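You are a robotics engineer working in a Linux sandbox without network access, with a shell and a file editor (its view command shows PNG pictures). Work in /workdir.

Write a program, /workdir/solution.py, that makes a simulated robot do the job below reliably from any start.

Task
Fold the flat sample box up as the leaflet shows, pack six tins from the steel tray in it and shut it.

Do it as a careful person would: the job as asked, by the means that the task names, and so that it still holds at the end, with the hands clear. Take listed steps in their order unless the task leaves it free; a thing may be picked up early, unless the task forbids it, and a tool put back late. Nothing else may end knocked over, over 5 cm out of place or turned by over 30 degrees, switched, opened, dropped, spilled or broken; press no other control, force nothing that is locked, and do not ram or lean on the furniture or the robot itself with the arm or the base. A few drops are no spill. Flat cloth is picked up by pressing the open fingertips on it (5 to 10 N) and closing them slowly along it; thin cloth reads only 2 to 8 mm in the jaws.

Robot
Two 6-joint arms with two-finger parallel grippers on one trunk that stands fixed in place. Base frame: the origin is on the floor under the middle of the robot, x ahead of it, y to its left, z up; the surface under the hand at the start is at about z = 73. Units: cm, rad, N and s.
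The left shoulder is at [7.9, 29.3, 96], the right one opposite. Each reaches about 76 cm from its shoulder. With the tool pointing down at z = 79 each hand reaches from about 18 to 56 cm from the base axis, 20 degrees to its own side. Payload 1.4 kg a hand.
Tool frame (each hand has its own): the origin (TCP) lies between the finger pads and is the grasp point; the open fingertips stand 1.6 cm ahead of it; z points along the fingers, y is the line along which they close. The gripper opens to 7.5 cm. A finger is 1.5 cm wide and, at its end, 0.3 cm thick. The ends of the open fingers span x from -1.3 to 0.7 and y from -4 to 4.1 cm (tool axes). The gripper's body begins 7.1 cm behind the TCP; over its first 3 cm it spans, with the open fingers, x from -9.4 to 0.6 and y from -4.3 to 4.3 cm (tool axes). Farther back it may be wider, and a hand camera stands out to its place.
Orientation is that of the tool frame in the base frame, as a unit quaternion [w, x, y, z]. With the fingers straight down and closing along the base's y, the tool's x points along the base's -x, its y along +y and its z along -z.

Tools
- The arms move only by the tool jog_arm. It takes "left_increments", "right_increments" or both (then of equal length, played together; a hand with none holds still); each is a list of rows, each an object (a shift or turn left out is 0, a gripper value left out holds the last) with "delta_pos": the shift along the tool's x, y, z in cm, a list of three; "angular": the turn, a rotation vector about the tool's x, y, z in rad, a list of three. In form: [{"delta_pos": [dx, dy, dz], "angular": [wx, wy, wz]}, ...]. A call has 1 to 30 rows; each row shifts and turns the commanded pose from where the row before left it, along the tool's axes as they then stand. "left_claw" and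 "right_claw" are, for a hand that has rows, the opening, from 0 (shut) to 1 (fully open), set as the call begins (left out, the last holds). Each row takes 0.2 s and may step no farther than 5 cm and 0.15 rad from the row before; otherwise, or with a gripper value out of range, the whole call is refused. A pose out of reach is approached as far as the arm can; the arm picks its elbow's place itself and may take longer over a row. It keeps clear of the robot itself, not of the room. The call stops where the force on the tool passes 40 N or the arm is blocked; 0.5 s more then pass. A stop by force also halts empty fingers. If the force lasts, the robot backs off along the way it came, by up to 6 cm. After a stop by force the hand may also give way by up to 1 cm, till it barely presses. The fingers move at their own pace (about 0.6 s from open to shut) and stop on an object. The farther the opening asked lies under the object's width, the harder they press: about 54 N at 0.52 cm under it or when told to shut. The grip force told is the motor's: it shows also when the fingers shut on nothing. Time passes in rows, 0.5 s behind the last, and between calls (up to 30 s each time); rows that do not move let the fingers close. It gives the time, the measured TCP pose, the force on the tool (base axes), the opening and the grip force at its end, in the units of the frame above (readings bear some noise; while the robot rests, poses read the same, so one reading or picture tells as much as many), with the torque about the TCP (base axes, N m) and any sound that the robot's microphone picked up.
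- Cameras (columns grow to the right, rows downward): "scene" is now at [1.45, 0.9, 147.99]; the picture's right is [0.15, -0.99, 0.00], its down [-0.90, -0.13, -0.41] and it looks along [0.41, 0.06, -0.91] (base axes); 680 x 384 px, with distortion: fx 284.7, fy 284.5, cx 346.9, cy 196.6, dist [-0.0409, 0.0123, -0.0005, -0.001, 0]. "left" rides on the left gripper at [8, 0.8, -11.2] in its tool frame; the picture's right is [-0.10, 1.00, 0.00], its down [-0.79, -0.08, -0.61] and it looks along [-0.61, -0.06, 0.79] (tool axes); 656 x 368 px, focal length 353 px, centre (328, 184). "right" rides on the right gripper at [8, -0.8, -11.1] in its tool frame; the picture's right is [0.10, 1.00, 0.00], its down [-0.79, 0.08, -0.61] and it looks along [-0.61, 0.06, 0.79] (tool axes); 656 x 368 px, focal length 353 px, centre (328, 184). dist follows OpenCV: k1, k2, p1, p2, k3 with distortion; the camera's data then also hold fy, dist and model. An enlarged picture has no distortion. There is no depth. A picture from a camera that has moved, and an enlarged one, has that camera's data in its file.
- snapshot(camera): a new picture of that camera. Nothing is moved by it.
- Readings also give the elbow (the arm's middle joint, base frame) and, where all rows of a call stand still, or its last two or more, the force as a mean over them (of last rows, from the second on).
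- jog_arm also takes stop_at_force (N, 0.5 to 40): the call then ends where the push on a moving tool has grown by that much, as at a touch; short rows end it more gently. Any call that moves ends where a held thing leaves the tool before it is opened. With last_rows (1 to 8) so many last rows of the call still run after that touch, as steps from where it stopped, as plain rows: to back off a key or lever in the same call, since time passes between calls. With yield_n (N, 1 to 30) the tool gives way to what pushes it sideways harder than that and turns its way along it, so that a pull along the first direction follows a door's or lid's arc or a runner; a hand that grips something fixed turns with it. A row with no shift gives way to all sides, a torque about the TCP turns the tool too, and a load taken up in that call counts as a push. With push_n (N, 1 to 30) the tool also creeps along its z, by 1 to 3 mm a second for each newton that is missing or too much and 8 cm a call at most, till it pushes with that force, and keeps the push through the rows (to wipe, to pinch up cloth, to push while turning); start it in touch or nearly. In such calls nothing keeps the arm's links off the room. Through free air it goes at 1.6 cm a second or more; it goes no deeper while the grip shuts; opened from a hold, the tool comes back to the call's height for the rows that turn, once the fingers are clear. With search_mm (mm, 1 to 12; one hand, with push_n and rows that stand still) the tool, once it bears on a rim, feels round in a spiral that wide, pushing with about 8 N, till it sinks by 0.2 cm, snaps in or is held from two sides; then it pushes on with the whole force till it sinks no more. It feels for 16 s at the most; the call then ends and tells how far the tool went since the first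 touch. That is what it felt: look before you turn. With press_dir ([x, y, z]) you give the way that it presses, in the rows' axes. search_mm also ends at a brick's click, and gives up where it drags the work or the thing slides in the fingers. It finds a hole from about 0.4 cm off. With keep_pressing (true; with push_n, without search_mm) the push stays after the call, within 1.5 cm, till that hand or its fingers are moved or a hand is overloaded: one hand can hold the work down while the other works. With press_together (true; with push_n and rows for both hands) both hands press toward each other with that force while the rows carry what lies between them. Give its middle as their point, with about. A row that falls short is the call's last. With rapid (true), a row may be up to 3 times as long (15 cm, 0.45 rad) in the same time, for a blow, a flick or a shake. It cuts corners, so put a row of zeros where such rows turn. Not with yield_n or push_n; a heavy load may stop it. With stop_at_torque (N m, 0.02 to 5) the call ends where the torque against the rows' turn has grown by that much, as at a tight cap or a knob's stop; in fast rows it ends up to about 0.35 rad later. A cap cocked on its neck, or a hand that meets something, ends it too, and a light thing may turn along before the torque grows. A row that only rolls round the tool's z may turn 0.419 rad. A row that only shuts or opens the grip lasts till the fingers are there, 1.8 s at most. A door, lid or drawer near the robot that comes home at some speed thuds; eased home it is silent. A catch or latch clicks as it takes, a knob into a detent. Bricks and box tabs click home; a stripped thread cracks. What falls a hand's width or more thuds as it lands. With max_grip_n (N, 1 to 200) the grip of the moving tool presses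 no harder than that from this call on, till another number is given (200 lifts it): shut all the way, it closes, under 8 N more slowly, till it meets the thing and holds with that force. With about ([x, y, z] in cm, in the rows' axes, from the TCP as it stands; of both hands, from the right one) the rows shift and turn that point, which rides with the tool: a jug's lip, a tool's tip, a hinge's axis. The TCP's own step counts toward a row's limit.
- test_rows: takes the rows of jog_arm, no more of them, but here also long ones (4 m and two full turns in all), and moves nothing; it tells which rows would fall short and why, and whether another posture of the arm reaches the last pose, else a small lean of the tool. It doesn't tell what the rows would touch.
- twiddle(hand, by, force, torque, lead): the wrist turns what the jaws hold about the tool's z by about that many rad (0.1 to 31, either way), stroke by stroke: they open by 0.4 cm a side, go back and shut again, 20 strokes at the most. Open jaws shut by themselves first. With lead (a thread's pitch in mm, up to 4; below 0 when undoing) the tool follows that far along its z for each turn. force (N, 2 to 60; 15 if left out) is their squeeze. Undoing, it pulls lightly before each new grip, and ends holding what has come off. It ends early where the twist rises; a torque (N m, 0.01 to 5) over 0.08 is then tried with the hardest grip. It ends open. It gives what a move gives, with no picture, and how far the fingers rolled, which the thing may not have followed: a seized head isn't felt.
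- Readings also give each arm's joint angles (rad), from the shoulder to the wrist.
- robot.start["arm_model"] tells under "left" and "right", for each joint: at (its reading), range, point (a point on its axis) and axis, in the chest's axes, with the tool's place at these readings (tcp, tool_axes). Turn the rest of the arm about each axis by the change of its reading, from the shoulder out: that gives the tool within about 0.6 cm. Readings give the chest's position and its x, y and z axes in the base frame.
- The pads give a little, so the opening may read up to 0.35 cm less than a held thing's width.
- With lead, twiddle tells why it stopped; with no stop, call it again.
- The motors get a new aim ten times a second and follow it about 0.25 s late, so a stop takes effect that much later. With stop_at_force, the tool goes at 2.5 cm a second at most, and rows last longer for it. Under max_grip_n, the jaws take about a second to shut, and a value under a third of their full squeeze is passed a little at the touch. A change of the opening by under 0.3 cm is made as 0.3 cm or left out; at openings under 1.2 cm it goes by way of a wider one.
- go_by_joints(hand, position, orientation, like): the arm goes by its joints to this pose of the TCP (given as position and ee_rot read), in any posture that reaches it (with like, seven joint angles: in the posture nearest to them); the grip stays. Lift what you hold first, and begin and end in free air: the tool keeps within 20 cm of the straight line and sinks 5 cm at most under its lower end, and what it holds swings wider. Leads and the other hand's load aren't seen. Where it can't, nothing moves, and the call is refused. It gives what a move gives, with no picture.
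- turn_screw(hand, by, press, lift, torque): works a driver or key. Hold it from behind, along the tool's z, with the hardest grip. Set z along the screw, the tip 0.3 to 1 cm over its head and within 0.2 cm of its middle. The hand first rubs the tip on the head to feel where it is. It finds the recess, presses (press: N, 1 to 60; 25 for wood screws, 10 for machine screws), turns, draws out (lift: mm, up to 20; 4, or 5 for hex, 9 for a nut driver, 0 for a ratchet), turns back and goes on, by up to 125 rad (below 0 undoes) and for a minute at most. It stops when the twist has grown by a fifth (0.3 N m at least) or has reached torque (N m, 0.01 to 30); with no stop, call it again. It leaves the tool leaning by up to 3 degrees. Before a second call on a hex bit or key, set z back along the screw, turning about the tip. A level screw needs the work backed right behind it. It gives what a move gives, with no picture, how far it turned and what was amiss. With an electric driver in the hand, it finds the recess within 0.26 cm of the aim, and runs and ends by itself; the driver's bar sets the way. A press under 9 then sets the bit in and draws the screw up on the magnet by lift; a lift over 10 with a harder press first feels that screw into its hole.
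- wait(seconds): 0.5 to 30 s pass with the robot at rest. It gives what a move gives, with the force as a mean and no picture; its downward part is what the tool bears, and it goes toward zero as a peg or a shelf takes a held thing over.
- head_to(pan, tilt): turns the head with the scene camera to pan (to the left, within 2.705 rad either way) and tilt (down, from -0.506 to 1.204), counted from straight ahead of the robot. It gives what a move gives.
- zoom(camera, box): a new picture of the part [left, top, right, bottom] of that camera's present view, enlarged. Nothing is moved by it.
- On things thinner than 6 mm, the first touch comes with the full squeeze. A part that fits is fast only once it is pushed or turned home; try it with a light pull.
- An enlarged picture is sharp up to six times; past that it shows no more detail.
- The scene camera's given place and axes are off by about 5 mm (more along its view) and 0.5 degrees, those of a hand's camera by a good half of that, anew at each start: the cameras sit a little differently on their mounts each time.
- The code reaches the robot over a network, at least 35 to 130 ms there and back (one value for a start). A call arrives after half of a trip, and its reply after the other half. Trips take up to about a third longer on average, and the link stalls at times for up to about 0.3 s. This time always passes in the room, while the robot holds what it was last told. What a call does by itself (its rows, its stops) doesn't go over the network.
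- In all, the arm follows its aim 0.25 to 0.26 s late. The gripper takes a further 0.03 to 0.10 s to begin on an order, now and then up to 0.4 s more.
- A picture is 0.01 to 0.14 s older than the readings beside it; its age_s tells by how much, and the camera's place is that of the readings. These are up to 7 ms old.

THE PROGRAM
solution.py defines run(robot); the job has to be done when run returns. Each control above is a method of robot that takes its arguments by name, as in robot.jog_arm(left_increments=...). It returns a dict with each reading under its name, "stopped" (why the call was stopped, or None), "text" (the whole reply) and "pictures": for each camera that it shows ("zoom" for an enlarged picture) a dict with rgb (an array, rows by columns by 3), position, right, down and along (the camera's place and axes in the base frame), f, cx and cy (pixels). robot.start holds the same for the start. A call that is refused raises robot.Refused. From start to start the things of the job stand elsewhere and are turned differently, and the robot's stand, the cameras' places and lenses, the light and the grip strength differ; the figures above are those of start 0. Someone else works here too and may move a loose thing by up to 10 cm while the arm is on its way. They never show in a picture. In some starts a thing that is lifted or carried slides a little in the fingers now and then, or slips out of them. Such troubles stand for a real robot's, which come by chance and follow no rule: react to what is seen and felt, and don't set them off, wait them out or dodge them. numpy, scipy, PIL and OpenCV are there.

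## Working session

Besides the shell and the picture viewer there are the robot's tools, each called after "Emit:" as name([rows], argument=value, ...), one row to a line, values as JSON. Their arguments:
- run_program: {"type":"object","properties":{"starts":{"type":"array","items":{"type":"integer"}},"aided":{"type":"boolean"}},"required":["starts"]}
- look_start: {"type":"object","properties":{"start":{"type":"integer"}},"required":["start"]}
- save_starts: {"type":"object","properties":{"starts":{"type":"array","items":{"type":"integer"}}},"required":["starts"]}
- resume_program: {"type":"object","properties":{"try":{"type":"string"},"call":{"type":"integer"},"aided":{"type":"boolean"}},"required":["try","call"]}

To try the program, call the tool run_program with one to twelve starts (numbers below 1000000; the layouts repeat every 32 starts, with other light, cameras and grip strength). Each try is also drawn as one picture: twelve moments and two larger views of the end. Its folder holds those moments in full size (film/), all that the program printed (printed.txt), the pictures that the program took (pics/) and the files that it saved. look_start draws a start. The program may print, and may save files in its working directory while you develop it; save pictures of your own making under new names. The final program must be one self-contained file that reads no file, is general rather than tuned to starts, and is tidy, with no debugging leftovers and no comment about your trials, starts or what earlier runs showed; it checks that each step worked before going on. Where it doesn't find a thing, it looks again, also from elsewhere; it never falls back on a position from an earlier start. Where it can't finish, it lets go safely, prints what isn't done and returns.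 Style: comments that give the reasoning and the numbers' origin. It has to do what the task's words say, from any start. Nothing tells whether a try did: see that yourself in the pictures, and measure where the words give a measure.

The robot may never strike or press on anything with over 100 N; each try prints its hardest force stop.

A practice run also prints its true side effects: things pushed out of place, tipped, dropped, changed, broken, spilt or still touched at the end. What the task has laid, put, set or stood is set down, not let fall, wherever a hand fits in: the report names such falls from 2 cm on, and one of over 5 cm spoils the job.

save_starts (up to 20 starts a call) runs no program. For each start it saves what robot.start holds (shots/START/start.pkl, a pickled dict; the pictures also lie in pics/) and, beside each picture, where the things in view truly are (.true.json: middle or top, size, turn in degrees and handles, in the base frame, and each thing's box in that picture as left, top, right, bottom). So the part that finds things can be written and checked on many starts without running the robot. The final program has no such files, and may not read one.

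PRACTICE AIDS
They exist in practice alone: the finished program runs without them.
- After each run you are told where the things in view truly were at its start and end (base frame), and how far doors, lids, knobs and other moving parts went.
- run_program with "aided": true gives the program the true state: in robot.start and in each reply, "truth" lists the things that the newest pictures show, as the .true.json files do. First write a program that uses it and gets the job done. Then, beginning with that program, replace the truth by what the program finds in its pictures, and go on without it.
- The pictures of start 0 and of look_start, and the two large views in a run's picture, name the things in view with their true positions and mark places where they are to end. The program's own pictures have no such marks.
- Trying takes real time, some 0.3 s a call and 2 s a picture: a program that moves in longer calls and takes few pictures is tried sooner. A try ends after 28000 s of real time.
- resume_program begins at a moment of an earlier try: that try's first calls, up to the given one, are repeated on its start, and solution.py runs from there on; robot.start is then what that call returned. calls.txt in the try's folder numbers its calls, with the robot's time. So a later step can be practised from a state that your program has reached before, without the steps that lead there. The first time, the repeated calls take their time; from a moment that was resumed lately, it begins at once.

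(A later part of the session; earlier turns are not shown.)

```bash
cd /workdir && sed -n 1,420p dev/src/h_skills.py
```

```text
# ---------------------------------------------------------------- ways of handling card
YIELD, SET = 15.0, 0.6  # a crease keeps this share of what it was bent beyond so many degrees
STANDING = 45  # a side at a greater angle can be taken by its faces
FLAT = 12  # a panel lifted by fewer degrees has its edge within a centimetre of the table
STEEP = 42  # from this angle on its edge slides up a pad that pushes it


def rest_after(angle):
    return SET * max(angle - YIELD, 0)


def points_on(*panels):
    """Places for a fingertip on flat panels, 1.5 cm or more from their edges."""
    grid = np.mgrid[-7.5:8:2.5, -29.8:18:2.5].reshape(2, -1).T
    points = np.vstack([grid[NET[name].outside(grid) < -1.5] for name in panels])
    return np.column_stack([points, np.full(len(points), CARD)])


SIDES = ("near", "far")
# The panels that are folded in the jaws: the length from crease to edge, the
# farthest that they are bent, and the places along the crease, the best first.
PINCHED = {"near": (4.97, 138, (0, 2.5, -2.5)), "far": (4.97, 138, (0, 2.5, -2.5)), "rim": (5.34, 98, (-2.7,)),
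           "near wing": (4.14, 172, (-21.3, -19.5, -23)), "far wing": (4.14, 172, (-21.3, -19.5, -23)), "flap": (4.2, 93, (0, 3, -3))}
DOUBLE_WALL = ("front", "rim", "inner", "near front ear", "far front ear")
WALL_HEIGHT = 5.3
WALL_TOP = np.array([[u, 7.3, WALL_HEIGHT] for u in (0, 3, -3, 6, -6)])  # places for a fingertip on it, once it is locked
# The back wall's and the lid's angles once the wings have entered; the wings' roots then hold the back wall against its ears.
SHUTTING = [(87, 65), (86, 70), (86, 75), (86, 80), (86, 84), (87, 93)]
SQUARE = dict.fromkeys(("near", "far", "near front ear", "far front ear"), 89)
# Rolling the inner wall down: the front wall's angle, the bend at its top, the share left of the hand's first lean, and the opening.
ROLL = [(58, 62, 1, 5.6), (70, 74, 1, 5.6), (70, 90, 0.95, 5.4), (70, 106, 0.8, 5.0), (73, 121, 0.65, 4.4), (80, 134, 0.42, 3.7)]
TUCK_V = 6.2  # the inner wall's face is at 6.8


def front_shape(front, bend, gripped=False):
    """The creases' angles for a bend at the front wall's top, which has two.

    Pinched, the weaker crease takes nearly all; a grip that clamps the inner one leaves it to the outer.
    """
    rim = max(bend - 14, 0.6 * bend) if gripped else min(0.88 * bend, 45 + 0.22 * bend)
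    return {"front": front, "rim": rim, "inner": bend - rim}


def jaw_turn(out, lean, flip, skew):
    """Tool axes with the jaws closing across a crease; a positive lean points the fingers outward."""
    z = np.sin(rad(lean)) * out - np.cos(rad(lean)) * Z
    y = flip * (np.cos(rad(lean)) * out + np.sin(rad(lean)) * Z)
    return np.column_stack([np.cross(y, z), y, z]) @ rot(Y * rad(skew))


def pinch_states(rest, length, top):
    """One fold of a panel in the jaws: the anchor's distance from the crease, and two lists of (lean, opening, angle).

    The inner fingertip is pressed on the parent panel, the outer pad takes the
    panel's edge. First the hand leans, which lifts a low edge as it sticks to the
    pad. Then shutting lays a steep panel against the pad, and from there the
    outer fingertip can roll it down toward the anchor.
    """
    reach, height = length * np.cos(rad(rest)), length * np.sin(rad(rest))
    back = min(OPEN - reach - (0.4 if rest < FLAT else 0.6), length + 0.9)
    first = -2.3 if rest < FLAT else 2.0  # a flat edge needs the outer tip down on the table
    leaning = [(first, back + reach, rest)]
    if rest < STEEP:
        for lean in np.linspace(first, 42 if FLAT <= rest < 28 else 30, 5)[1:]:
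            slope = np.arcsin(min((height + 0.1 + back * np.sin(rad(lean))) / length, 0.9))
            leaning.append((lean, back * np.cos(rad(lean)) + length * np.cos(slope), lean + deg(slope)))
            if leaning[-1][2] > top:
                break
        if rest < 28 or top < lean + 90:
            return back, leaning, []
    else:
        # The jaws are quicker than the arm, so they never shut while the hand leans: that would ram the outer tip down.
        lean = np.clip(top - 90, first, 40 if back > 4.3 else 30)
        leaning += [(first + share * (lean - first), back + 0.5, 86 + 0.6 * share * lean) for share in (0.4, 0.7, 1)]
    shutting = [(lean, back * np.cos(rad(lean)) + CARD / 2, lean + 90)]
    if back > 4.3 and top > lean + 94:
        top = min(top, deg(np.arccos(max((0.1 - back) / length, -1))))
        for angle in np.linspace(lean + 90, top, 2 + int((top - lean - 90) / 14))[1:]:
            across, up = rolled_tip(back, lean, angle)
            shutting.append((deg(np.arctan2(up, across)), np.hypot(up, across), angle))
    return back, leaning, shutting


def rolled_tip(back, lean, angle):
    """Where the outer fingertip is, seen from the anchor, when it has rolled the panel on from lying on the leaning pad."""
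    lever = back * np.sin(rad(lean))
    return (back + lever * np.cos(rad(angle)) + CARD / 2 * np.sin(rad(angle)),
            lever * np.sin(rad(angle)) - CARD / 2 * (1 + np.cos(rad(angle))))


class Pinch:
    """The plan of one such fold."""

    def __init__(self, name, back, leaning, shutting, hand, along, flip, skew):
        self.name, self.back, self.leaning, self.shutting = name, back, leaning, shutting
        self.last_lean, _, self.top = (leaning + shutting)[-1]
        self.hand, self.along, self.flip, self.skew = hand, along, flip, skew

    def anchor(self, box):
        panel = NET[self.name]
        return apply(box, panel.pivot + self.along * np.abs(panel.axis) - self.back * panel.outward + CARD / 2 * Z)

    def pose(self, box, lean, opening, lift=0.0):
        turn = jaw_turn(box[:3, :3] @ NET[self.name].outward, lean, self.flip, self.skew)
        corner = 0.05 - 0.65 * np.sign(self.skew)
        return frame(turn, self.anchor(box) + lift * Z - turn @ [corner, -self.flip * opening / 2, TIP])


class Push:
    """The plan of a push: the tool's poses and the push's directions in the box frame."""

    def __init__(self, merit, hand, poses, stages, normals):
        self.merit, self.hand, self.poses, self.stages, self.normals = merit, hand, poses, stages, normals


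class Hands(Eyes):
    def choose(self, hand, poses, stages, cost, batch=250):
        """The best candidate by its cost and its room to spare: (merit, index), or None."""
        q, room = self.room.reach(hand, poses)
        cost = cost + 0.15 * np.abs(q[:, 0] - self.world.joints[hand]).max(1)
        order = [k for k in np.argsort(cost) if room[k].min() > 0.05]
        best = None
        for first in range(0, len(order), batch):
            some = np.array(order[first:first + batch])
            if best and best[0] > 1 - cost[some[0]] - 0.3:
                break
            spare = self.room.spare(hand, poses[some], stages)
            merit = np.where(spare > 0, np.minimum(spare, 1) - cost[some], -np.inf)
            if np.isfinite(merit.max()):
                best = max(best or (-np.inf,), (merit.max(), some[merit.argmax()]))
        return best

    def angle(self, *names):
        return sum(self.world.angles()[name] for name in names)

    def folded(self, box, **changes):
        return panel_frames({**self.world.angles(), **changes}, box)

    def plan_pinch(self, box, name, rest):
        """The best way to fold a panel on from the angle at which it rests."""
        length, top, places = PINCHED[name]
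        pair = ("rim", "inner") if name == "rim" else (name,)
        back, leaning, shutting = pinch_states(rest, length, top)
        touched = ("table", NET[name].parent, *(other for other in NET if CARRIED[name][list(NET).index(other)]))
        keys = [(leaning[0][0], OPEN, rest, lift) for lift in (length + 1.5, 0)] + [(*state, 0) for state in (leaning + shutting)[-max(3, len(shutting) + 1):]]
        # Leaning back from the front wall's top, a finger only just fits between the front ears, and may brush them.
        stages = [Stage(opening, self.folded(box, **{part: angle / len(pair) for part in pair}),
                        touched + (DOUBLE_WALL if name == "rim" and lean > 5 else ())) for lean, opening, angle, _ in keys]
        best = None
        for hand in HANDS:
            plans = [Pinch(name, back, leaning, shutting, hand, along * flip if name == "rim" else along, flip, skew)
                     for along in places for flip in (1, -1) for skew in (0, 12, -12, 25, -25)]
            plans = [plan for plan in plans if plan.anchor(box)[0] > self.room.edge + 1.5]
            if plans:
                poses = np.array([[plan.pose(box, lean, opening, lift) for lean, opening, _, lift in keys] for plan in plans])
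                cost = np.array([abs(plan.skew) / (12 if rest < FLAT else 30) + 0.03 * abs(plan.along - places[0]) for plan in plans])
                found = self.choose(hand, poses, stages, cost)
                if found and (best is None or found[0] > best[0]):
                    best = found[0], plans[found[1]]

    def pinch(self, plan, relief):
        """Carry out a fold in the jaws, pressing by so many newtons less than usual."""
        hand, (first, width, rest), length = plan.hand, plan.leaning[0], PINCHED[plan.name][0]
        claw, press = hand + "_claw", plan.name in SIDES and plan.top > 130
        hover = length * np.sin(rad(rest)) + 1.5
        self.unhold(OTHER[hand])
        self.approach(hand, plan.pose(np.eye(4), first, OPEN, hover), OPEN)
        box = self.world.box()
        anchor, start = plan.anchor(box), plan.pose(box, first, OPEN)
        # The anchor holds by friction, about half of its load; a flat edge needs the most squeeze.
        force, squeeze = (26 if plan.name == "flap" else 22, 16) if rest < FLAT else (25, 9) if rest < STEEP else (22, 12)
        self.move(hand, [shifted(start, hover * Z), shifted(start, 0.6 * Z)], speed=7)
        inward = -box[:3, :3] @ NET[plan.name].outward
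        # As the jaws first meet the edge, the load's reading leaps by up to 15 N; that must stay under the robot's stop at 40.
        light = (force if rest < FLAT else 20) - relief
        found = self.bear_down(hand, start, anchor, light, (inward, 2.0) if rest < FLAT else None) @ inverse(start)

        def pressing(lean, opening, load, beside=0.0):
            return self.command(hand, found @ plan.pose(box, lean, opening), -load * Z, anchor - beside * inward)

        def bear(states, load, opening, grip, beside=0.0):
            """Go through leans and openings. The softness of the joints is only roughly known, so a load felt too high is cut."""
            nonlocal relief
            self.play({hand: [pressing(*state[:2], load - relief, beside) for state in states]}, 7, **{claw: opening / OPEN}, max_grip_n=grip)
            relief += np.clip(self.force(hand)[2] - max(load, 26), 0, 3)

        # The first touch passes the limit of force for a moment, so the opening is limited too, or the anchor would slide.
        narrowest = max(plan.back + 0.5, plan.leaning[-1][1] - 2.5)
        if rest < STEEP:
            for opening in (OPEN - 0.42, width - (0.9 if rest < FLAT else 0.45)):
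                bear([(first, width - 0.2)] * 2, light + relief, opening, squeeze if rest < FLAT else 5)
        else:
            bear([(first, narrowest)] * 2, force, narrowest, squeeze)
        for states in (plan.leaning[1:],) if rest < STEEP else (plan.leaning[1:3], plan.leaning[3:]):
            bear(states, force, narrowest, squeeze)
        for lean, opening, angle in plan.shutting:
            bear([(lean, opening)] * 2, 24 if angle < 135 else 28, opening - 0.12, 20, 0.5)
        # From 138 degrees a side's ears wedge on the card; the outer tip alone presses it on to about 150.
        for angle, tilt, load in ((150, 20, 20), (158, 12, 24), (166, 4, 26)) if press else ():
            across, up = rolled_tip(plan.back, 40, angle)
            pose, goal = found @ plan.pose(box, tilt, opening), apply(found, anchor - across * inward + up * Z)
            pose = shifted(pose, goal - apply(pose, [0, plan.flip * opening / 2, TIP]))
            self.play({hand: [self.command(hand, pose, load * (0.15 * inward - Z), goal)] * 2}, 5)
            if self.force(hand)[2] > 30:
                break
        # The jaws ease off before the anchor lets go, or the springing panel would drag the card along.
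        # They are quicker than the arm, so opening under the full load, or all the way at once, would ram the lower tip down.
        lean, eased = 30 if press else plan.last_lean, min(self.world.opening[hand] + 1.2, OPEN)
        if press or self.force(hand)[2] > 22:
            self.play({hand: [pressing(lean, self.world.opening[hand], 12 if press else 16)]}, 10)
        self.play({hand: [pressing(lean - 4, eased, 8)]}, 25, **{claw: eased / OPEN})
        self.play({hand: [pressing(min(lean, 20), OPEN, 5), pressing(4, OPEN, 4), pressing(4, OPEN, 0),
                          self.command(hand, plan.pose(box, 4, OPEN, length + 1.5))]}, 14, **{claw: 1.0})

    def plan_hold(self, box, hand, points, stages, touched=(), moves=()):
        """At which of these points (box frame) this hand can press, near the floor's middle and clear of the other hand's work."""
        away = np.linalg.norm(points[:, :2] * [2, 1], axis=1)
        points = apply(box, points)
        points, away = (a[points[:, 0] > self.room.edge + 2.5] for a in (points, away))
        turns = leanings((0, 15, 30, 42), 12, 8)
        tips = finger_edges(0)
        heights = turns[:, 2] @ tips.T
        bearing = heights < heights.min(1, keepdims=True) + 0.02
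        lowest = bearing @ tips / bearing.sum(1, keepdims=True)
        turns, lowest = turns[lowest[:, 2] > 1.5], lowest[lowest[:, 2] > 1.5]
        down = frames_of(turns, points[:, None] - np.einsum("cij,cj->ci", turns, lowest)).reshape(-1, 4, 4)
        cost = np.arccos(-down[:, 2, 2].clip(-1, 1)) + 0.04 * np.repeat(away, len(turns))
        poses = np.repeat(down[:, None], len(stages) + 1, 1)
        poses[:, 0, 2, 3] += 3
        poses[:, len(stages) + 1 - len(moves):, :3, 3] += np.reshape(moves, (-1, 3)) @ box[:3, :3].T
        lying = [name for name in NET if all(stage.frames[name][2, 2] > 0.999 for stage in stages)]
        found = self.choose(hand, poses, [Stage(0, stage.frames, ("table", "tin", *lying, *touched), stage.other) for stage in stages[:1] + stages], cost)
        return found and (found[0], inverse(box) @ down[found[1]])

    def hold(self, hand, place, force):
        """Press the card on the table with shut fingers, at a pose given in the box frame, unless they do so already."""
        if hand in self.held and np.less(gap_between(self.held[hand], self.world.box() @ place), (1.2, 0.1)).all():
            return
        self.unhold(OTHER[hand])
        self.approach(hand, shifted(place, 3 * Z), 0)
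        pose = self.world.box() @ place
        self.move(hand, shifted(pose, 0.5 * Z), speed=7)
        self.held[hand] = self.bear_down(hand, pose, apply(pose, TIP * Z), force)

    def following(self, box, name, point, shapes, turns, openings, sides=(1, -1), touched=(), care=0.03):
        """Fingertips come down beside a panel and follow its outer face through some shapes.

        Turns holds, for each candidate, the tool's orientation in each shape. Gives
        the candidates' poses, the stages, the pushes' directions, and a cost for
        meeting the panel with the finger's side rather than its tip.
        """
        frames = [self.folded(box, **shape) for shape in shapes]
        turns = np.broadcast_to(turns, (len(turns), len(shapes), 3, 3))
        poses, up = (np.stack(column, 1) for column in
                        zip(*(touching(turns[:, k], at[name], name, point, -1, openings[k], sides) for k, at in enumerate(frames))))
        normals = [at[name][:3, 2] for at in frames]
        poses = np.concatenate([poses[:, :1], poses], 1)
        poses[:, :2, :3, 3] -= 1.2 * unit(normals[0] * [1, 1, 0])
        lowest = (poses[:, 1, 2, :3] @ finger_edges(openings[0]).T).min(1) + poses[:, 1, 2, 3] - TABLE_Z
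        poses[:, :2, 2, 3] += np.maximum(0.35 - lowest, 0)[:, None] + [2, 0]
        poses[:, 0, :3, 3] -= 3.5 * poses[:, 0, :3, 2]
        cost = (care * up).sum(1) + np.maximum(0.35 - lowest, 0)
        stages = [Stage(opening, at, (name, *touched)) for opening, at in zip(openings, frames)]
        stages[0].touched += ("table",)
        return poses, [Stage(openings[0], frames[0]), *stages], [normals[0], *normals], cost

    def best_push(self, box, hand, poses, stages, normals, cost):
        found = self.choose(hand, poses, stages, cost)
        return found and Push(found[0], hand, inverse(box) @ poses[found[1]], stages, np.array(normals) @ box[:3, :3])

    def sweep(self, box, push):
        return np.array([arm_balls(push.hand, pose, arm_angles(push.hand, pose)[0], stage.opening)
                         for pose, stage in zip(box @ push.poses, push.stages)])

    def with_holder(self, box, pushes, points, touched=(), moves=()):
        """The best of these pushes for which the other hand can hold the card: (push, the holder's pose)."""
        best = None
        for push in sorted(filter(None, pushes), key=lambda push: -push.merit)[:3]:
            sweep = self.sweep(box, push)
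            still = len(sweep) - len(moves)
            stages = [Stage(0, push.stages[0].frames, other=sweep[:still]), *push.stages[still - 1:0:-2]]
            stages += [Stage(0, push.stages[k].frames, other=sweep[k - 1:k + 1]) for k in range(still, len(sweep))]
            found = self.plan_hold(box, OTHER[push.hand], points, stages, touched, moves)
            if found and (best is None or found[0] + push.merit > best[0]):
                best = found[0] + push.merit, (push, found[1])

    def gripping(self, box, name, way, points, shapes, opening, touched=()):
        """A hand comes from a direction (of the flat net), takes a panel by its faces and leads it through shapes.

        Points gives the grip's place for each of the hand's two ways round. The
        first shape is the present one, the last but one is passed on the way
        back, and in the last the jaws let go. Gives the best plan for each hand.
        """
        options = [(flip, skew) for flip in (1, -1) for skew in (0, 12, -12, 24, -24)]
        grips = np.array([frame(axes(-way, flip * np.cross(Z, way)) @ rot(Y * rad(skew)), [*points[flip], CARD / 2])
                          for flip, skew in options])
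        frames = [self.folded(box, **shape) for shape in shapes[:1] + shapes + shapes[-1:]]
        poses = np.stack([at[name] @ grips for at in frames], 1)
        poses[:, :2, :3, :3] = poses[:, 2:3, :3, :3]
        depth = ((NET[name].outline - points[1]) @ way[:2]).max()
        for k in (0, -1):
            poses[:, k, :3, 3] += (depth + 3.2) * frames[k][name][:3, :3] @ way
        stages = [Stage(width, at, (name, NET[name].parent, *touched))
                  for width, at in zip([opening] * 2 + [CARD] * (len(shapes) - 2) + [2.0] * 2, frames)]
        cost = np.array([abs(skew) / 30 + opening / 7 for _, skew in options])
        return [self.best_push(box, hand, poses, stages, [Z] * len(stages), cost) for hand in HANDS]

    def turn(self, plan, grip=30):
        hand = plan.hand
        self.approach(hand, plan.poses[0], plan.stages[0].opening)
        poses = self.world.box() @ plan.poses
        self.move(hand, poses[:2], speed=7)
        self.move(hand, [between(poses[1], poses[2], share) for share in (0.25, 0.5, 0.75, 1, 1)], opening=0, grip=grip)
        if self.world.opening[hand] < 0.1:
            raise Trouble("the jaws have missed the card")
        self.move(hand, poses[3:-3], speed=8)
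        self.steer({hand: poses[-4]})
        self.move(hand, poses[-3:-1], speed=10)
        self.set_jaws(hand, plan.stages[-1].opening, rows=2)
        self.move(hand, poses[-1], speed=10)

    def plan_ear(self, box, name, top):
        """One hand takes an ear from above and turns it about its crease, while the other holds the card.

        A folded side is soft: a mere push on an ear leans it in by 14 degrees, and the
        ear's corner then jams on the card below. The grip keeps the side as it stands.
        To spare the wrist's roll, the open jaws may come down turned ahead of the ear.
        """
        angles, side = self.world.angles(), NET[name].parent
        signs, after = np.sign(NET[name].outline[0]), rest_after(top) - 8
        # With the fingers' slanted edges toward the crease, the grip lies farther out on the ear.
        points = {flip: signs * (13.5, EAR_V + 3.6 + 0.9 * flip * signs.prod()) for flip in (1, -1)}
        plans = []
        for lead in (0, 18, 36):
            shapes = [{}] + [{side: min(angles[side], 84), name: angle} for angle in np.linspace(angles[name] + lead, top, 7)]
            shapes += [{side: 86, name: (top + after) / 2}, {side: 86, name: after}]
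            plans += self.gripping(box, name, signs[0] * X, points, shapes, 2.6 + lead / 18)
        return self.with_holder(box, plans, points_on("inner", "front", "lid", "back", "floor"))

    def plan_flatten(self, box, name):
        """Shut fingers push a back ear round till it lies on its side, which the locked front wall now holds.

        The rising back wall meets an ear's lower edge, and below 85 degrees it
        does so within the friction's cone. No grip turns an ear far enough for that.
        """
        signs, rest = np.sign(NET[name].outline[0]), self.world.angles()[name]
        shapes = [{}] + [{name: angle} for angle in (*np.linspace(rest + 15, 176, 5), 135, 95, 75)]
        shares = np.interp([rest] + [shape[name] for shape in shapes[1:]], (rest, 176), (0, 1))
        options = [(first, last, lean, flip, skew) for first, last in ((90, 180), (105, 165), (120, 150), (90, 135), (135, 180))
                   for lean in (20, 8) for flip in (1, -1) for skew in (0, 15, -15, 30, -30)]
        turns = np.array([[jaw_turn(box[:3, :3] @ rot(Z * rad(first + share * (last - first)) * signs.prod()) @ (-signs[0] * X), lean, flip, skew)
                           for share in shares] for first, last, lean, flip, skew in options])
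        poses, stages, normals, cost = self.following(box, name, signs * (13, 10.9), shapes, turns, [0] * len(shapes), touched=(NET[name].parent,))
        cost += np.array([abs(skew) / 70 + (90 - last + first) / 150 for first, last, _, _, skew in options])
        pushes = [self.best_push(box, hand, poses, stages, normals[:-3], cost) for hand in HANDS]
        return self.with_holder(box, pushes, WALL_TOP, DOUBLE_WALL)

    def plan_bend(self, box, top):
        """One hand takes the inner wall and bends it over, while the table bears the foot of the leaning front wall."""
        front, rest = self.angle("front"), self.angle("rim", "inner")
        low, after = min(front, 27), rest_after(top - YIELD)
        course = list(zip(np.linspace(front, low, 6), np.linspace(rest, top, 6))) + [(low + 10, (top + after) / 2), (44, after)]
        points = {flip: (-2 * flip, RIM_V - 0.1 + TIP) for flip in (1, -1)}
        plans = self.gripping(box, "inner", Y, points, [{}] + [front_shape(*step, gripped=True) for step in course], 3.0, DOUBLE_WALL)
        return max(filter(None, plans), key=lambda plan: plan.merit, default=None)

    def plan_scoop(self, box):
        """Shut fingers go under the inner wall's lifted edge and push the front wall upright by it.

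        The front crease has the longest lever, so it yields while the others only spring by 30 degrees.
        """
        front, rest = self.angle("front"), self.angle("rim", "inner")
        rising = [(angle, rest + 27) for angle in np.linspace(front + 8, 88, 5)]
        shapes = [{}] + [front_shape(*step) for step in rising + [(66, rest + 12), (40, rest - 4)]]
        options = [(first, last, flip, skew) for first in (-35, -45) for last in (-25, -35, -45) for flip in (1, -1) for skew in (0, 12, -12, 22, -22)]
        turns = np.array([[jaw_turn(box[:3, 1], first + share * (last - first), flip, skew) for share in (0, 0, 0.25, 0.5, 0.75, 1, 1, 1)]
                          for first, last, flip, skew in options])
        poses, stages, normals, cost = self.following(box, "inner", (0, 16.7), shapes, turns, [0] * len(shapes), touched=("rim", "front"))
        cost += np.array([abs(skew) / 70 for *_, skew in options])
        # The edge is little over a centimetre up, so the tips go in along the table before they rise.
        poses, stages = np.insert(poses, 2, frame(p=-1.5 * box[:3, 1]) @ poses[:, 1], 1), [*stages[:2], *stages[1:]]
        return self.with_holder(box, [self.best_push(box, hand, poses, stages, normals[:1] + normals[:-2], cost) for hand in HANDS], points_on("floor"))

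    def plan_roll(self, box):
        """Open jaws go astride the front wall: one finger takes the inner wall over the ears and down, the other backs the wall.

        The ears stand a little proud. A wall that rose while its top sloped up over them would wedge them inward,
        where they block the fold. So it waits at 70 degrees till the inner wall slopes down.
        """
        rest = self.angle("rim", "inner")
        shapes = [{}] + [front_shape(front, max(bend, rest + 10)) for front, bend, _, _ in ROLL]
        for shape in shapes[-3:]:  # by then the wall's top has pressed the ears down
            shape.update(SQUARE)
        course = ROLL[:1] + ROLL
        options = [(first, last, skew) for first in (-42, -32) for last in (0, -7) for skew in (0, 12, -12, 22, -22)]
        cost = np.array([abs(first + 42) / 40 + abs(last) / 15 + abs(skew) / 70 for first, last, skew in options])
        done = self.folded(box, **front_shape(90, 180), **SQUARE)
        pushes = []
        for flip in (1, -1):
            turns = np.array([[jaw_turn(box[:3, 1], last + step[2] * (first - last), flip, skew) for step in course]
                              for first, last, skew in options])
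            poses, stages, normals, _ = self.following(box, "inner", (0, 16.7), shapes, turns, [step[3] for step in course], (-flip,), DOUBLE_WALL)
            upright = np.array([jaw_turn(box[:3, 1], last, flip, skew) for _, last, skew in options])
            shut = frames_of(upright, apply(box, [0, 7.3, 2.6]) - TIP * upright[..., 2])
            drawn = frames_of(upright, shut[:, :3, 3] - 5 * upright[..., 2])
            poses = np.concatenate([poses, shut[:, None], drawn[:, None]], 1)
            pushes += [self.best_push(box, hand, poses, stages + [Stage(1, done, DOUBLE_WALL), Stage(OPEN, done, DOUBLE_WALL)], normals, cost) for hand in HANDS]
        return self.with_holder(box, pushes, points_on("floor"))

    def tin_tops(self):
        """Places to hold the packed box while its back rises: a hand on the front wall would let it tip."""
        return np.array(self.room.packed) + TIN_HEIGHT / 2 * Z

    def plan_lift(self, box):
        """One hand takes the lid by its flap and raises the back wall by it.
```

```bash
cd /workdir && sed -n 420,648p dev/src/h_skills.py
```

```text
        The flap is sprung to stay about upright, since the arm can't follow it as it leans.
        """
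        course = [(0, 0, 77), (10, 9, 58), (25, 11, 48), (45, 11, 42), (65, 11, 33), (80, 11, 27), (91, 11, 22), (66, 5, 36), (40, -1, 48)]
        shapes = [{}] + [dict(zip(("back", "lid", "flap"), step)) for step in course if step[0] > min(self.angle("back"), 30) - 8]
        plans = self.gripping(box, "flap", -Y, dict.fromkeys((1, -1), (0, -30.3)), shapes, 3.4)
        return self.with_holder(box, plans, self.tin_tops())

    def lid_pushes(self, box, place, course):
        """Shut fingers push the lid, at a place along and from its crease, through a course of the back wall's and the lid's angles."""
        shapes = [{}] + [{"back": back, "lid": lid} for back, lid in course]
        shares = np.interp([0] + [back + lid for back, lid in course], (100, 170), (0, 1))
        options = [(first, flip, skew) for first in (45, 52, 37) for flip in (1, -1) for skew in (0, 15, -15, 30, -30)]
        turns = np.array([[jaw_turn(box[:3, 1], first + share * (30 - first), flip, skew) for share in shares] for first, flip, skew in options])
        poses, stages, normals, cost = self.following(box, "lid", (place[0], -RIM_V - place[1]), shapes, turns, [0] * len(shapes), touched=("flap",), care=0.01)
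        cost += np.array([abs(skew) / 70 + abs(45 - first) / 30 for first, _, skew in options])
        return [self.best_push(box, hand, poses, stages, normals, cost) for hand in HANDS]

    def plan_close(self, box):
        """One hand pushes the lid shut; the other holds the front wall till the wings have entered, and then tucks the flap in."""
        angles = self.world.angles()
        course = [(angles["back"] + share * (89 - angles["back"]), max(lid, angles["lid"])) for share, lid in ((0.33, 5), (0.66, 11), (1, 17), (1, 35), (1, 50))]
        best = None
        for along in (-2.5, 0):
            for push in filter(None, self.lid_pushes(box, (along, 8.5), course + SHUTTING)):
                first = Push(push.merit, push.hand, push.poses[:-len(SHUTTING)], push.stages[:-len(SHUTTING)], None)
                held, tuck = self.with_holder(box, [first], WALL_TOP, DOUBLE_WALL), self.plan_tuck(box, push, along)
                if held and tuck and (best is None or push.merit + tuck.merit > best[0]):
                    best = push.merit + tuck.merit, (push, held[1], tuck)

    def plan_tuck(self, box, push, middle):
        """The flat of an upright finger bends the flap in by its edge, and guides it down behind the front wall.

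        Only the flap's spring and its rubbing on that wall keep the lid shut, so it is bent no farther than it must be.
        """
        def edge(back, lid, flap):
            return apply(self.folded(np.eye(4), back=back, lid=lid, flap=flap)["flap"], [0, FLAP_END, 0])

        flaps = np.arange(self.world.angles()["flap"], 120)
        tucked = [flaps[np.argmax([edge(*step, flap)[1] < TUCK_V for flap in flaps])] for step in SHUTTING]
        steps = [(0, flaps[0])] * 2 + [(0, flaps[0] + share * (tucked[0] - flaps[0])) for share in (0.3, 0.6, 0.8, 1)] + list(enumerate(tucked))[1:]
        points = np.array([edge(*SHUTTING[k], flap) for k, flap in steps])
        points[:2] = points[2] * [1, 0, 1] + np.outer(points[0, 1] + np.array([3.5, 1.0]), Y)
        points[:, 2] = np.maximum(points[:, 2], WALL_HEIGHT + 2.1)
        points[-2:] += [[0, 2.5, 0.5], [0, 4, 3]]
        options = [(along, lean, flip, skew) for along in (0, 2.5, -2.5, 5, -5) for lean in (-10, -17) for flip in (1, -1) for skew in (0, 15, -15, 30, -30)]
        poses = []
        for along, lean, flip, skew in options:
            turn = jaw_turn(Y, lean, flip, skew)
            poses.append(box @ frames_of(turn, points + along * X - turn @ [0, -0.5 * flip, TIP - 1.5]))
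        sweep = self.sweep(box, push)[-len(SHUTTING):]
        stages = [Stage(0, self.folded(box, back=SHUTTING[k][0], lid=SHUTTING[k][1], flap=flap), ("flap", "lid"), sweep[k]) for k, flap in steps]
        cost = np.array([abs(along - middle) / 10 + abs(lean + 10) / 25 + abs(skew) / 60 for along, lean, _, skew in options])
        return self.best_push(box, OTHER[push.hand], np.array(poses), stages, [-box[:3, 1]] * len(stages), cost)

    def lead(self, push, steps, most=27):
        """Take a push through some of its steps, pressing down with no more than so many newtons."""
        hand, box = push.hand, self.world.box()
        for k in steps:
            pose, normal = box @ push.poses[k], box[:3, :3] @ push.normals[k]
            for _ in range(2):
                self.steer({hand: pose}, **{hand + "_claw": push.stages[k].opening / OPEN}, max_grip_n=30)
                if self.force(hand)[2] > most:
                    raise Jam("the card has jammed")
                lag = (apply(pose, TIP * Z) - apply(self.world.tool(hand), TIP * Z)) @ normal
                if lag < (0.35 if k == steps[-1] else 0.6):
                    break

    def push(self, push, last=None):
        """Run a push up to its last pose under load, or up to the one before last."""
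        hand = push.hand
        self.approach(hand, push.poses[0], push.stages[0].opening)
        poses = self.world.box() @ push.poses
        self.move(hand, poses[:2], speed=7)
        self.lead(push, range(len(push.normals))[2:last])
        return poses

    def roll(self, push):
        """Roll the inner wall down, then shut the jaws on the double wall so that its tabs reach their slots."""
        hand = push.hand
        _, _, _, eased, *_, shut, drawn = self.push(push, 4)
        # The descending top wedges the ears inward. Eased off, they spring back, but a little lower each time.
        for most in (11, 14, 18, 24):
            with suppress(Jam):
                self.lead(push, range(4, len(push.normals)), most)
                break
            self.move(hand, eased, speed=7, opening=push.stages[3].opening)
        else:
            raise Jam("the ears block the inner wall")
        leaning = turn_about(apply(shut, TIP * Z), rad(-17) * self.world.box()[:3, 0]) @ shut
        self.steer({hand: shut}, **{hand + "_claw": 2 / OPEN})
        self.move(hand, [shut] * 5, speed=5, opening=0, grip=200)
        for _ in range(4):
            if self.clicks >= 2:
                break
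            self.move(hand, [shut, shut, leaning], speed=5, opening=0, grip=12 if self.world.opening[hand] < 1.1 else 200)
            self.move(hand, [leaning] * 3 + [shut] * 2, speed=4, opening=0, grip=200)
        self.unhold(OTHER[hand])  # the box now turns square to the pads
        self.set_jaws(hand, OPEN)  # wide, or a wall that springs open would cling between the fingers
        self.move(hand, drawn, speed=8)

    def plan_press(self, box, points, touched):
        """A hand and its pose to press on one of these points (box frame)."""
        found = {hand: self.plan_hold(box, hand, points, [Stage(0, self.folded(box))], touched) for hand in HANDS}
        return max(((plan[0], hand, plan[1]) for hand, plan in found.items() if plan), key=lambda plan: plan[0], default=(0,))[1:]

    def press(self, hand, place, forces):
        self.hold(hand, place, forces[0])
        for force in forces[1:]:
            self.move(hand, [self.held[hand]] * 2, speed=4, push=-force * Z)
        self.unhold(hand)

    def close(self, push, tuck):
        """With the front wall held, push the lid over. The holder then lets go, and tucks the flap in as the lid comes down."""
        hand, other, first = push.hand, tuck.hand, len(push.poses) - len(SHUTTING)
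        self.push(push, first)
        held, box = self.held.pop(other), self.world.box()
        self.move(other, [shifted(held, box[:3, :3] @ way) for way in ([0, 0, 0], [0, 1, 1.2], [0, 6, 2])], speed=8)
        self.lead(push, [first])
        self.world = self.world.supposing({"back": 89, "lid": 59})  # the wings' roots hold it a little short
        self.travel(other, box @ tuck.poses[0])
        self.check(other)
        box = self.world.box()
        self.move(other, box @ tuck.poses[1], speed=6)
        self.lead(tuck, range(2, 6))
        for k in (1, 2, 3):
            self.steer({hand: box @ push.poses[first + k], other: box @ tuck.poses[5 + k]}, speed=5)
        self.steer({hand: box @ push.poses[first + 3]}, speed=5)
        self.move(other, box @ tuck.poses[-2:], speed=7)
        self.lead(push, [first + 4, first + 5])
        down = box @ push.poses[-1]
        self.move(hand, [down, shifted(down, 3 * Z)], speed=4)
        self.move(hand, shifted(down, 12 * Z - 5 * box[:3, 1]), speed=8)

    def plan_drag(self, box, goal):
        """Shut fingers press on the floor panel and draw the flat box along: it slides more easily on the table than under them."""
        way, shares = (goal[:3, 3] - box[:3, 3]) @ box[:3, :3], (0.33, 0.66, 1)
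        stages = [Stage(0, self.folded(between(box, goal, share))) for share in (0, *shares)]
        points = points_on("floor")
        points = points[np.minimum(apply(box, points), apply(goal, points))[:, 0] > self.room.edge + 3]
        found = {hand: self.plan_hold(box, hand, points, stages, moves=np.outer(shares, way)) for hand in HANDS if len(points)}
        return max(((plan[0], hand, plan[1]) for hand, plan in found.items() if plan), key=lambda plan: plan[0], default=(0,))[1:]

    def drag(self, hand, place, goal):
        self.hold(hand, place, 12)
        way = goal[:3, 3] - self.world.box()[:3, 3]
        steps = 1 + int(np.linalg.norm(way) / 4)
        for _ in range(steps):  # the push is kept by feel; the arm gives about a centimetre to 12 N
            self.held[hand] = shifted(self.held[hand], way / steps + np.clip((self.force(hand)[2] - 13) / 12, -0.3, 0.3) * Z)
            self.move(hand, self.held[hand], speed=6, push=4 * unit(way) - 12 * Z)

    def plan_slide(self, box, goal):
        """A hand takes a standing side by its faces and slides the box to the goal."""
        angles, frames, best = self.world.angles(), self.folded(np.eye(4)), None
        course = [between(box, goal, share) for share in np.linspace(0, 1, 7)]
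        for name in [name for name in SIDES if angles[name] > STANDING]:
            out = frames[name][:3, :3] @ NET[name].outward
            options = [(along, flip, skew) for along in (0, 3, -3) for flip in (1, -1) for skew in (0, 20, -20, 35, -35)]
            grips = np.array([frame(axes(-out, flip * Y) @ rot(Y * rad(skew)),
                                    apply(frames[name], NET[name].pivot + 3.6 * NET[name].outward + along * Y))
                              for along, flip, skew in options])
            drawn = frame(p=4.5 * out) @ grips
            poses = np.stack([box @ drawn, *(at @ grips for at in course), goal @ drawn], 1)
            stages = [Stage(3.5, self.folded(at), (name,)) for at in (box, *course, goal)]
            for hand in HANDS:
                found = self.choose(hand, poses, stages, np.array([abs(skew) / 50 + abs(along) / 20 for along, _, skew in options]))
                if found and (best is None or found[0] > best[0]):
                    best = found[0], (hand, (grips[found[1]], drawn[found[1]]))

    def slide(self, hand, places, goal):
        grip, drawn = places
        self.unhold(OTHER[hand])
        self.approach(hand, drawn, 3.5)
        box = self.world.box()
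        self.move(hand, [box @ drawn, box @ grip], speed=7)
        self.set_jaws(hand, 0, 25, rows=5)
        self.move(hand, [between(box, goal, share) @ grip for share in np.linspace(0, 1, 7)[1:]], speed=7)
        self.set_jaws(hand, 3.5)
        self.move(hand, goal @ drawn, speed=8)

    def shift_box(self, suits, count=150, settle=False):
        """Take the box to the first of so many places that suits. With settle it is left alone if it lies about as well already."""
        box, upright = self.world.box(), max(self.world.angles()[name] for name in SIDES) > STANDING
        plan, move = (self.plan_slide, self.slide) if upright else (self.plan_drag, self.drag)
        yaws = [deg(yaw_of(box)), *(np.arange(-15, 37, 7) if upright else ())]  # a drag can't turn it
        goals = (goal for goal in self.room.places(yaws) if self.room.margin(self.folded(goal)) > 1.2)
        least = min(self.room.margin(self.folded(box)), 0) - 0.3
        for goal in islice(goals, count):
            if np.less(gap_between(box, goal), (2.5, rad(7)) if settle else (1, rad(2))).all():
                if settle and suits(box):
                    break
            elif all(self.room.margin(self.folded(between(box, goal, share))) > least for share in (0.2, 0.4, 0.6, 0.8)):
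                way = suits(goal) and plan(box, goal)
                if way:
                    move(*way, goal)
                    self.world.put_box(goal, 1.5)
                    self.survey()
                    return True
        return False

    def let_go(self):
        """After a mishap: ease off, open the jaws and draw back along the fingers. Among the tins they open only a little."""
        for hand in sorted(set(HANDS) - set(self.carrying), key=lambda hand: hand in self.held):
            tool, opening = self.world.tool(hand), self.world.opening[hand]
            self.held.pop(hand, None)
            if gap_between(tool, PARKED[hand])[0] > 5:
                with suppress(Trouble):
                    self.move(hand, [tool] * 3, opening=0 if opening < 0.05 else opening + 1.6 if self.room.packed else OPEN)
                with suppress(Trouble):
                    self.draw_back(hand, tool)

    def arrange(self, planner):
        """A plan for a step. Where the box lies badly for it, it is first moved to a better place.

        Failing that, the hands may pass closer to the card, which gives way if they brush it.
        """
        if self.room.margin(self.world.frames()) < -1:  # the work has drawn it too near the table's edge
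            self.shift_box(planner, 40)
        try:
            for self.room.leniency, count in ((0, 40), (0, 40), (0.4, 40), (0.8, 150), (0.8, 0)):
                plan = planner(self.world.box())
                if plan:
                    return plan
                self.shift_box(planner, count)
        finally:
            self.room.leniency = 0
        raise Trouble("the hands can't reach the box for this")
```

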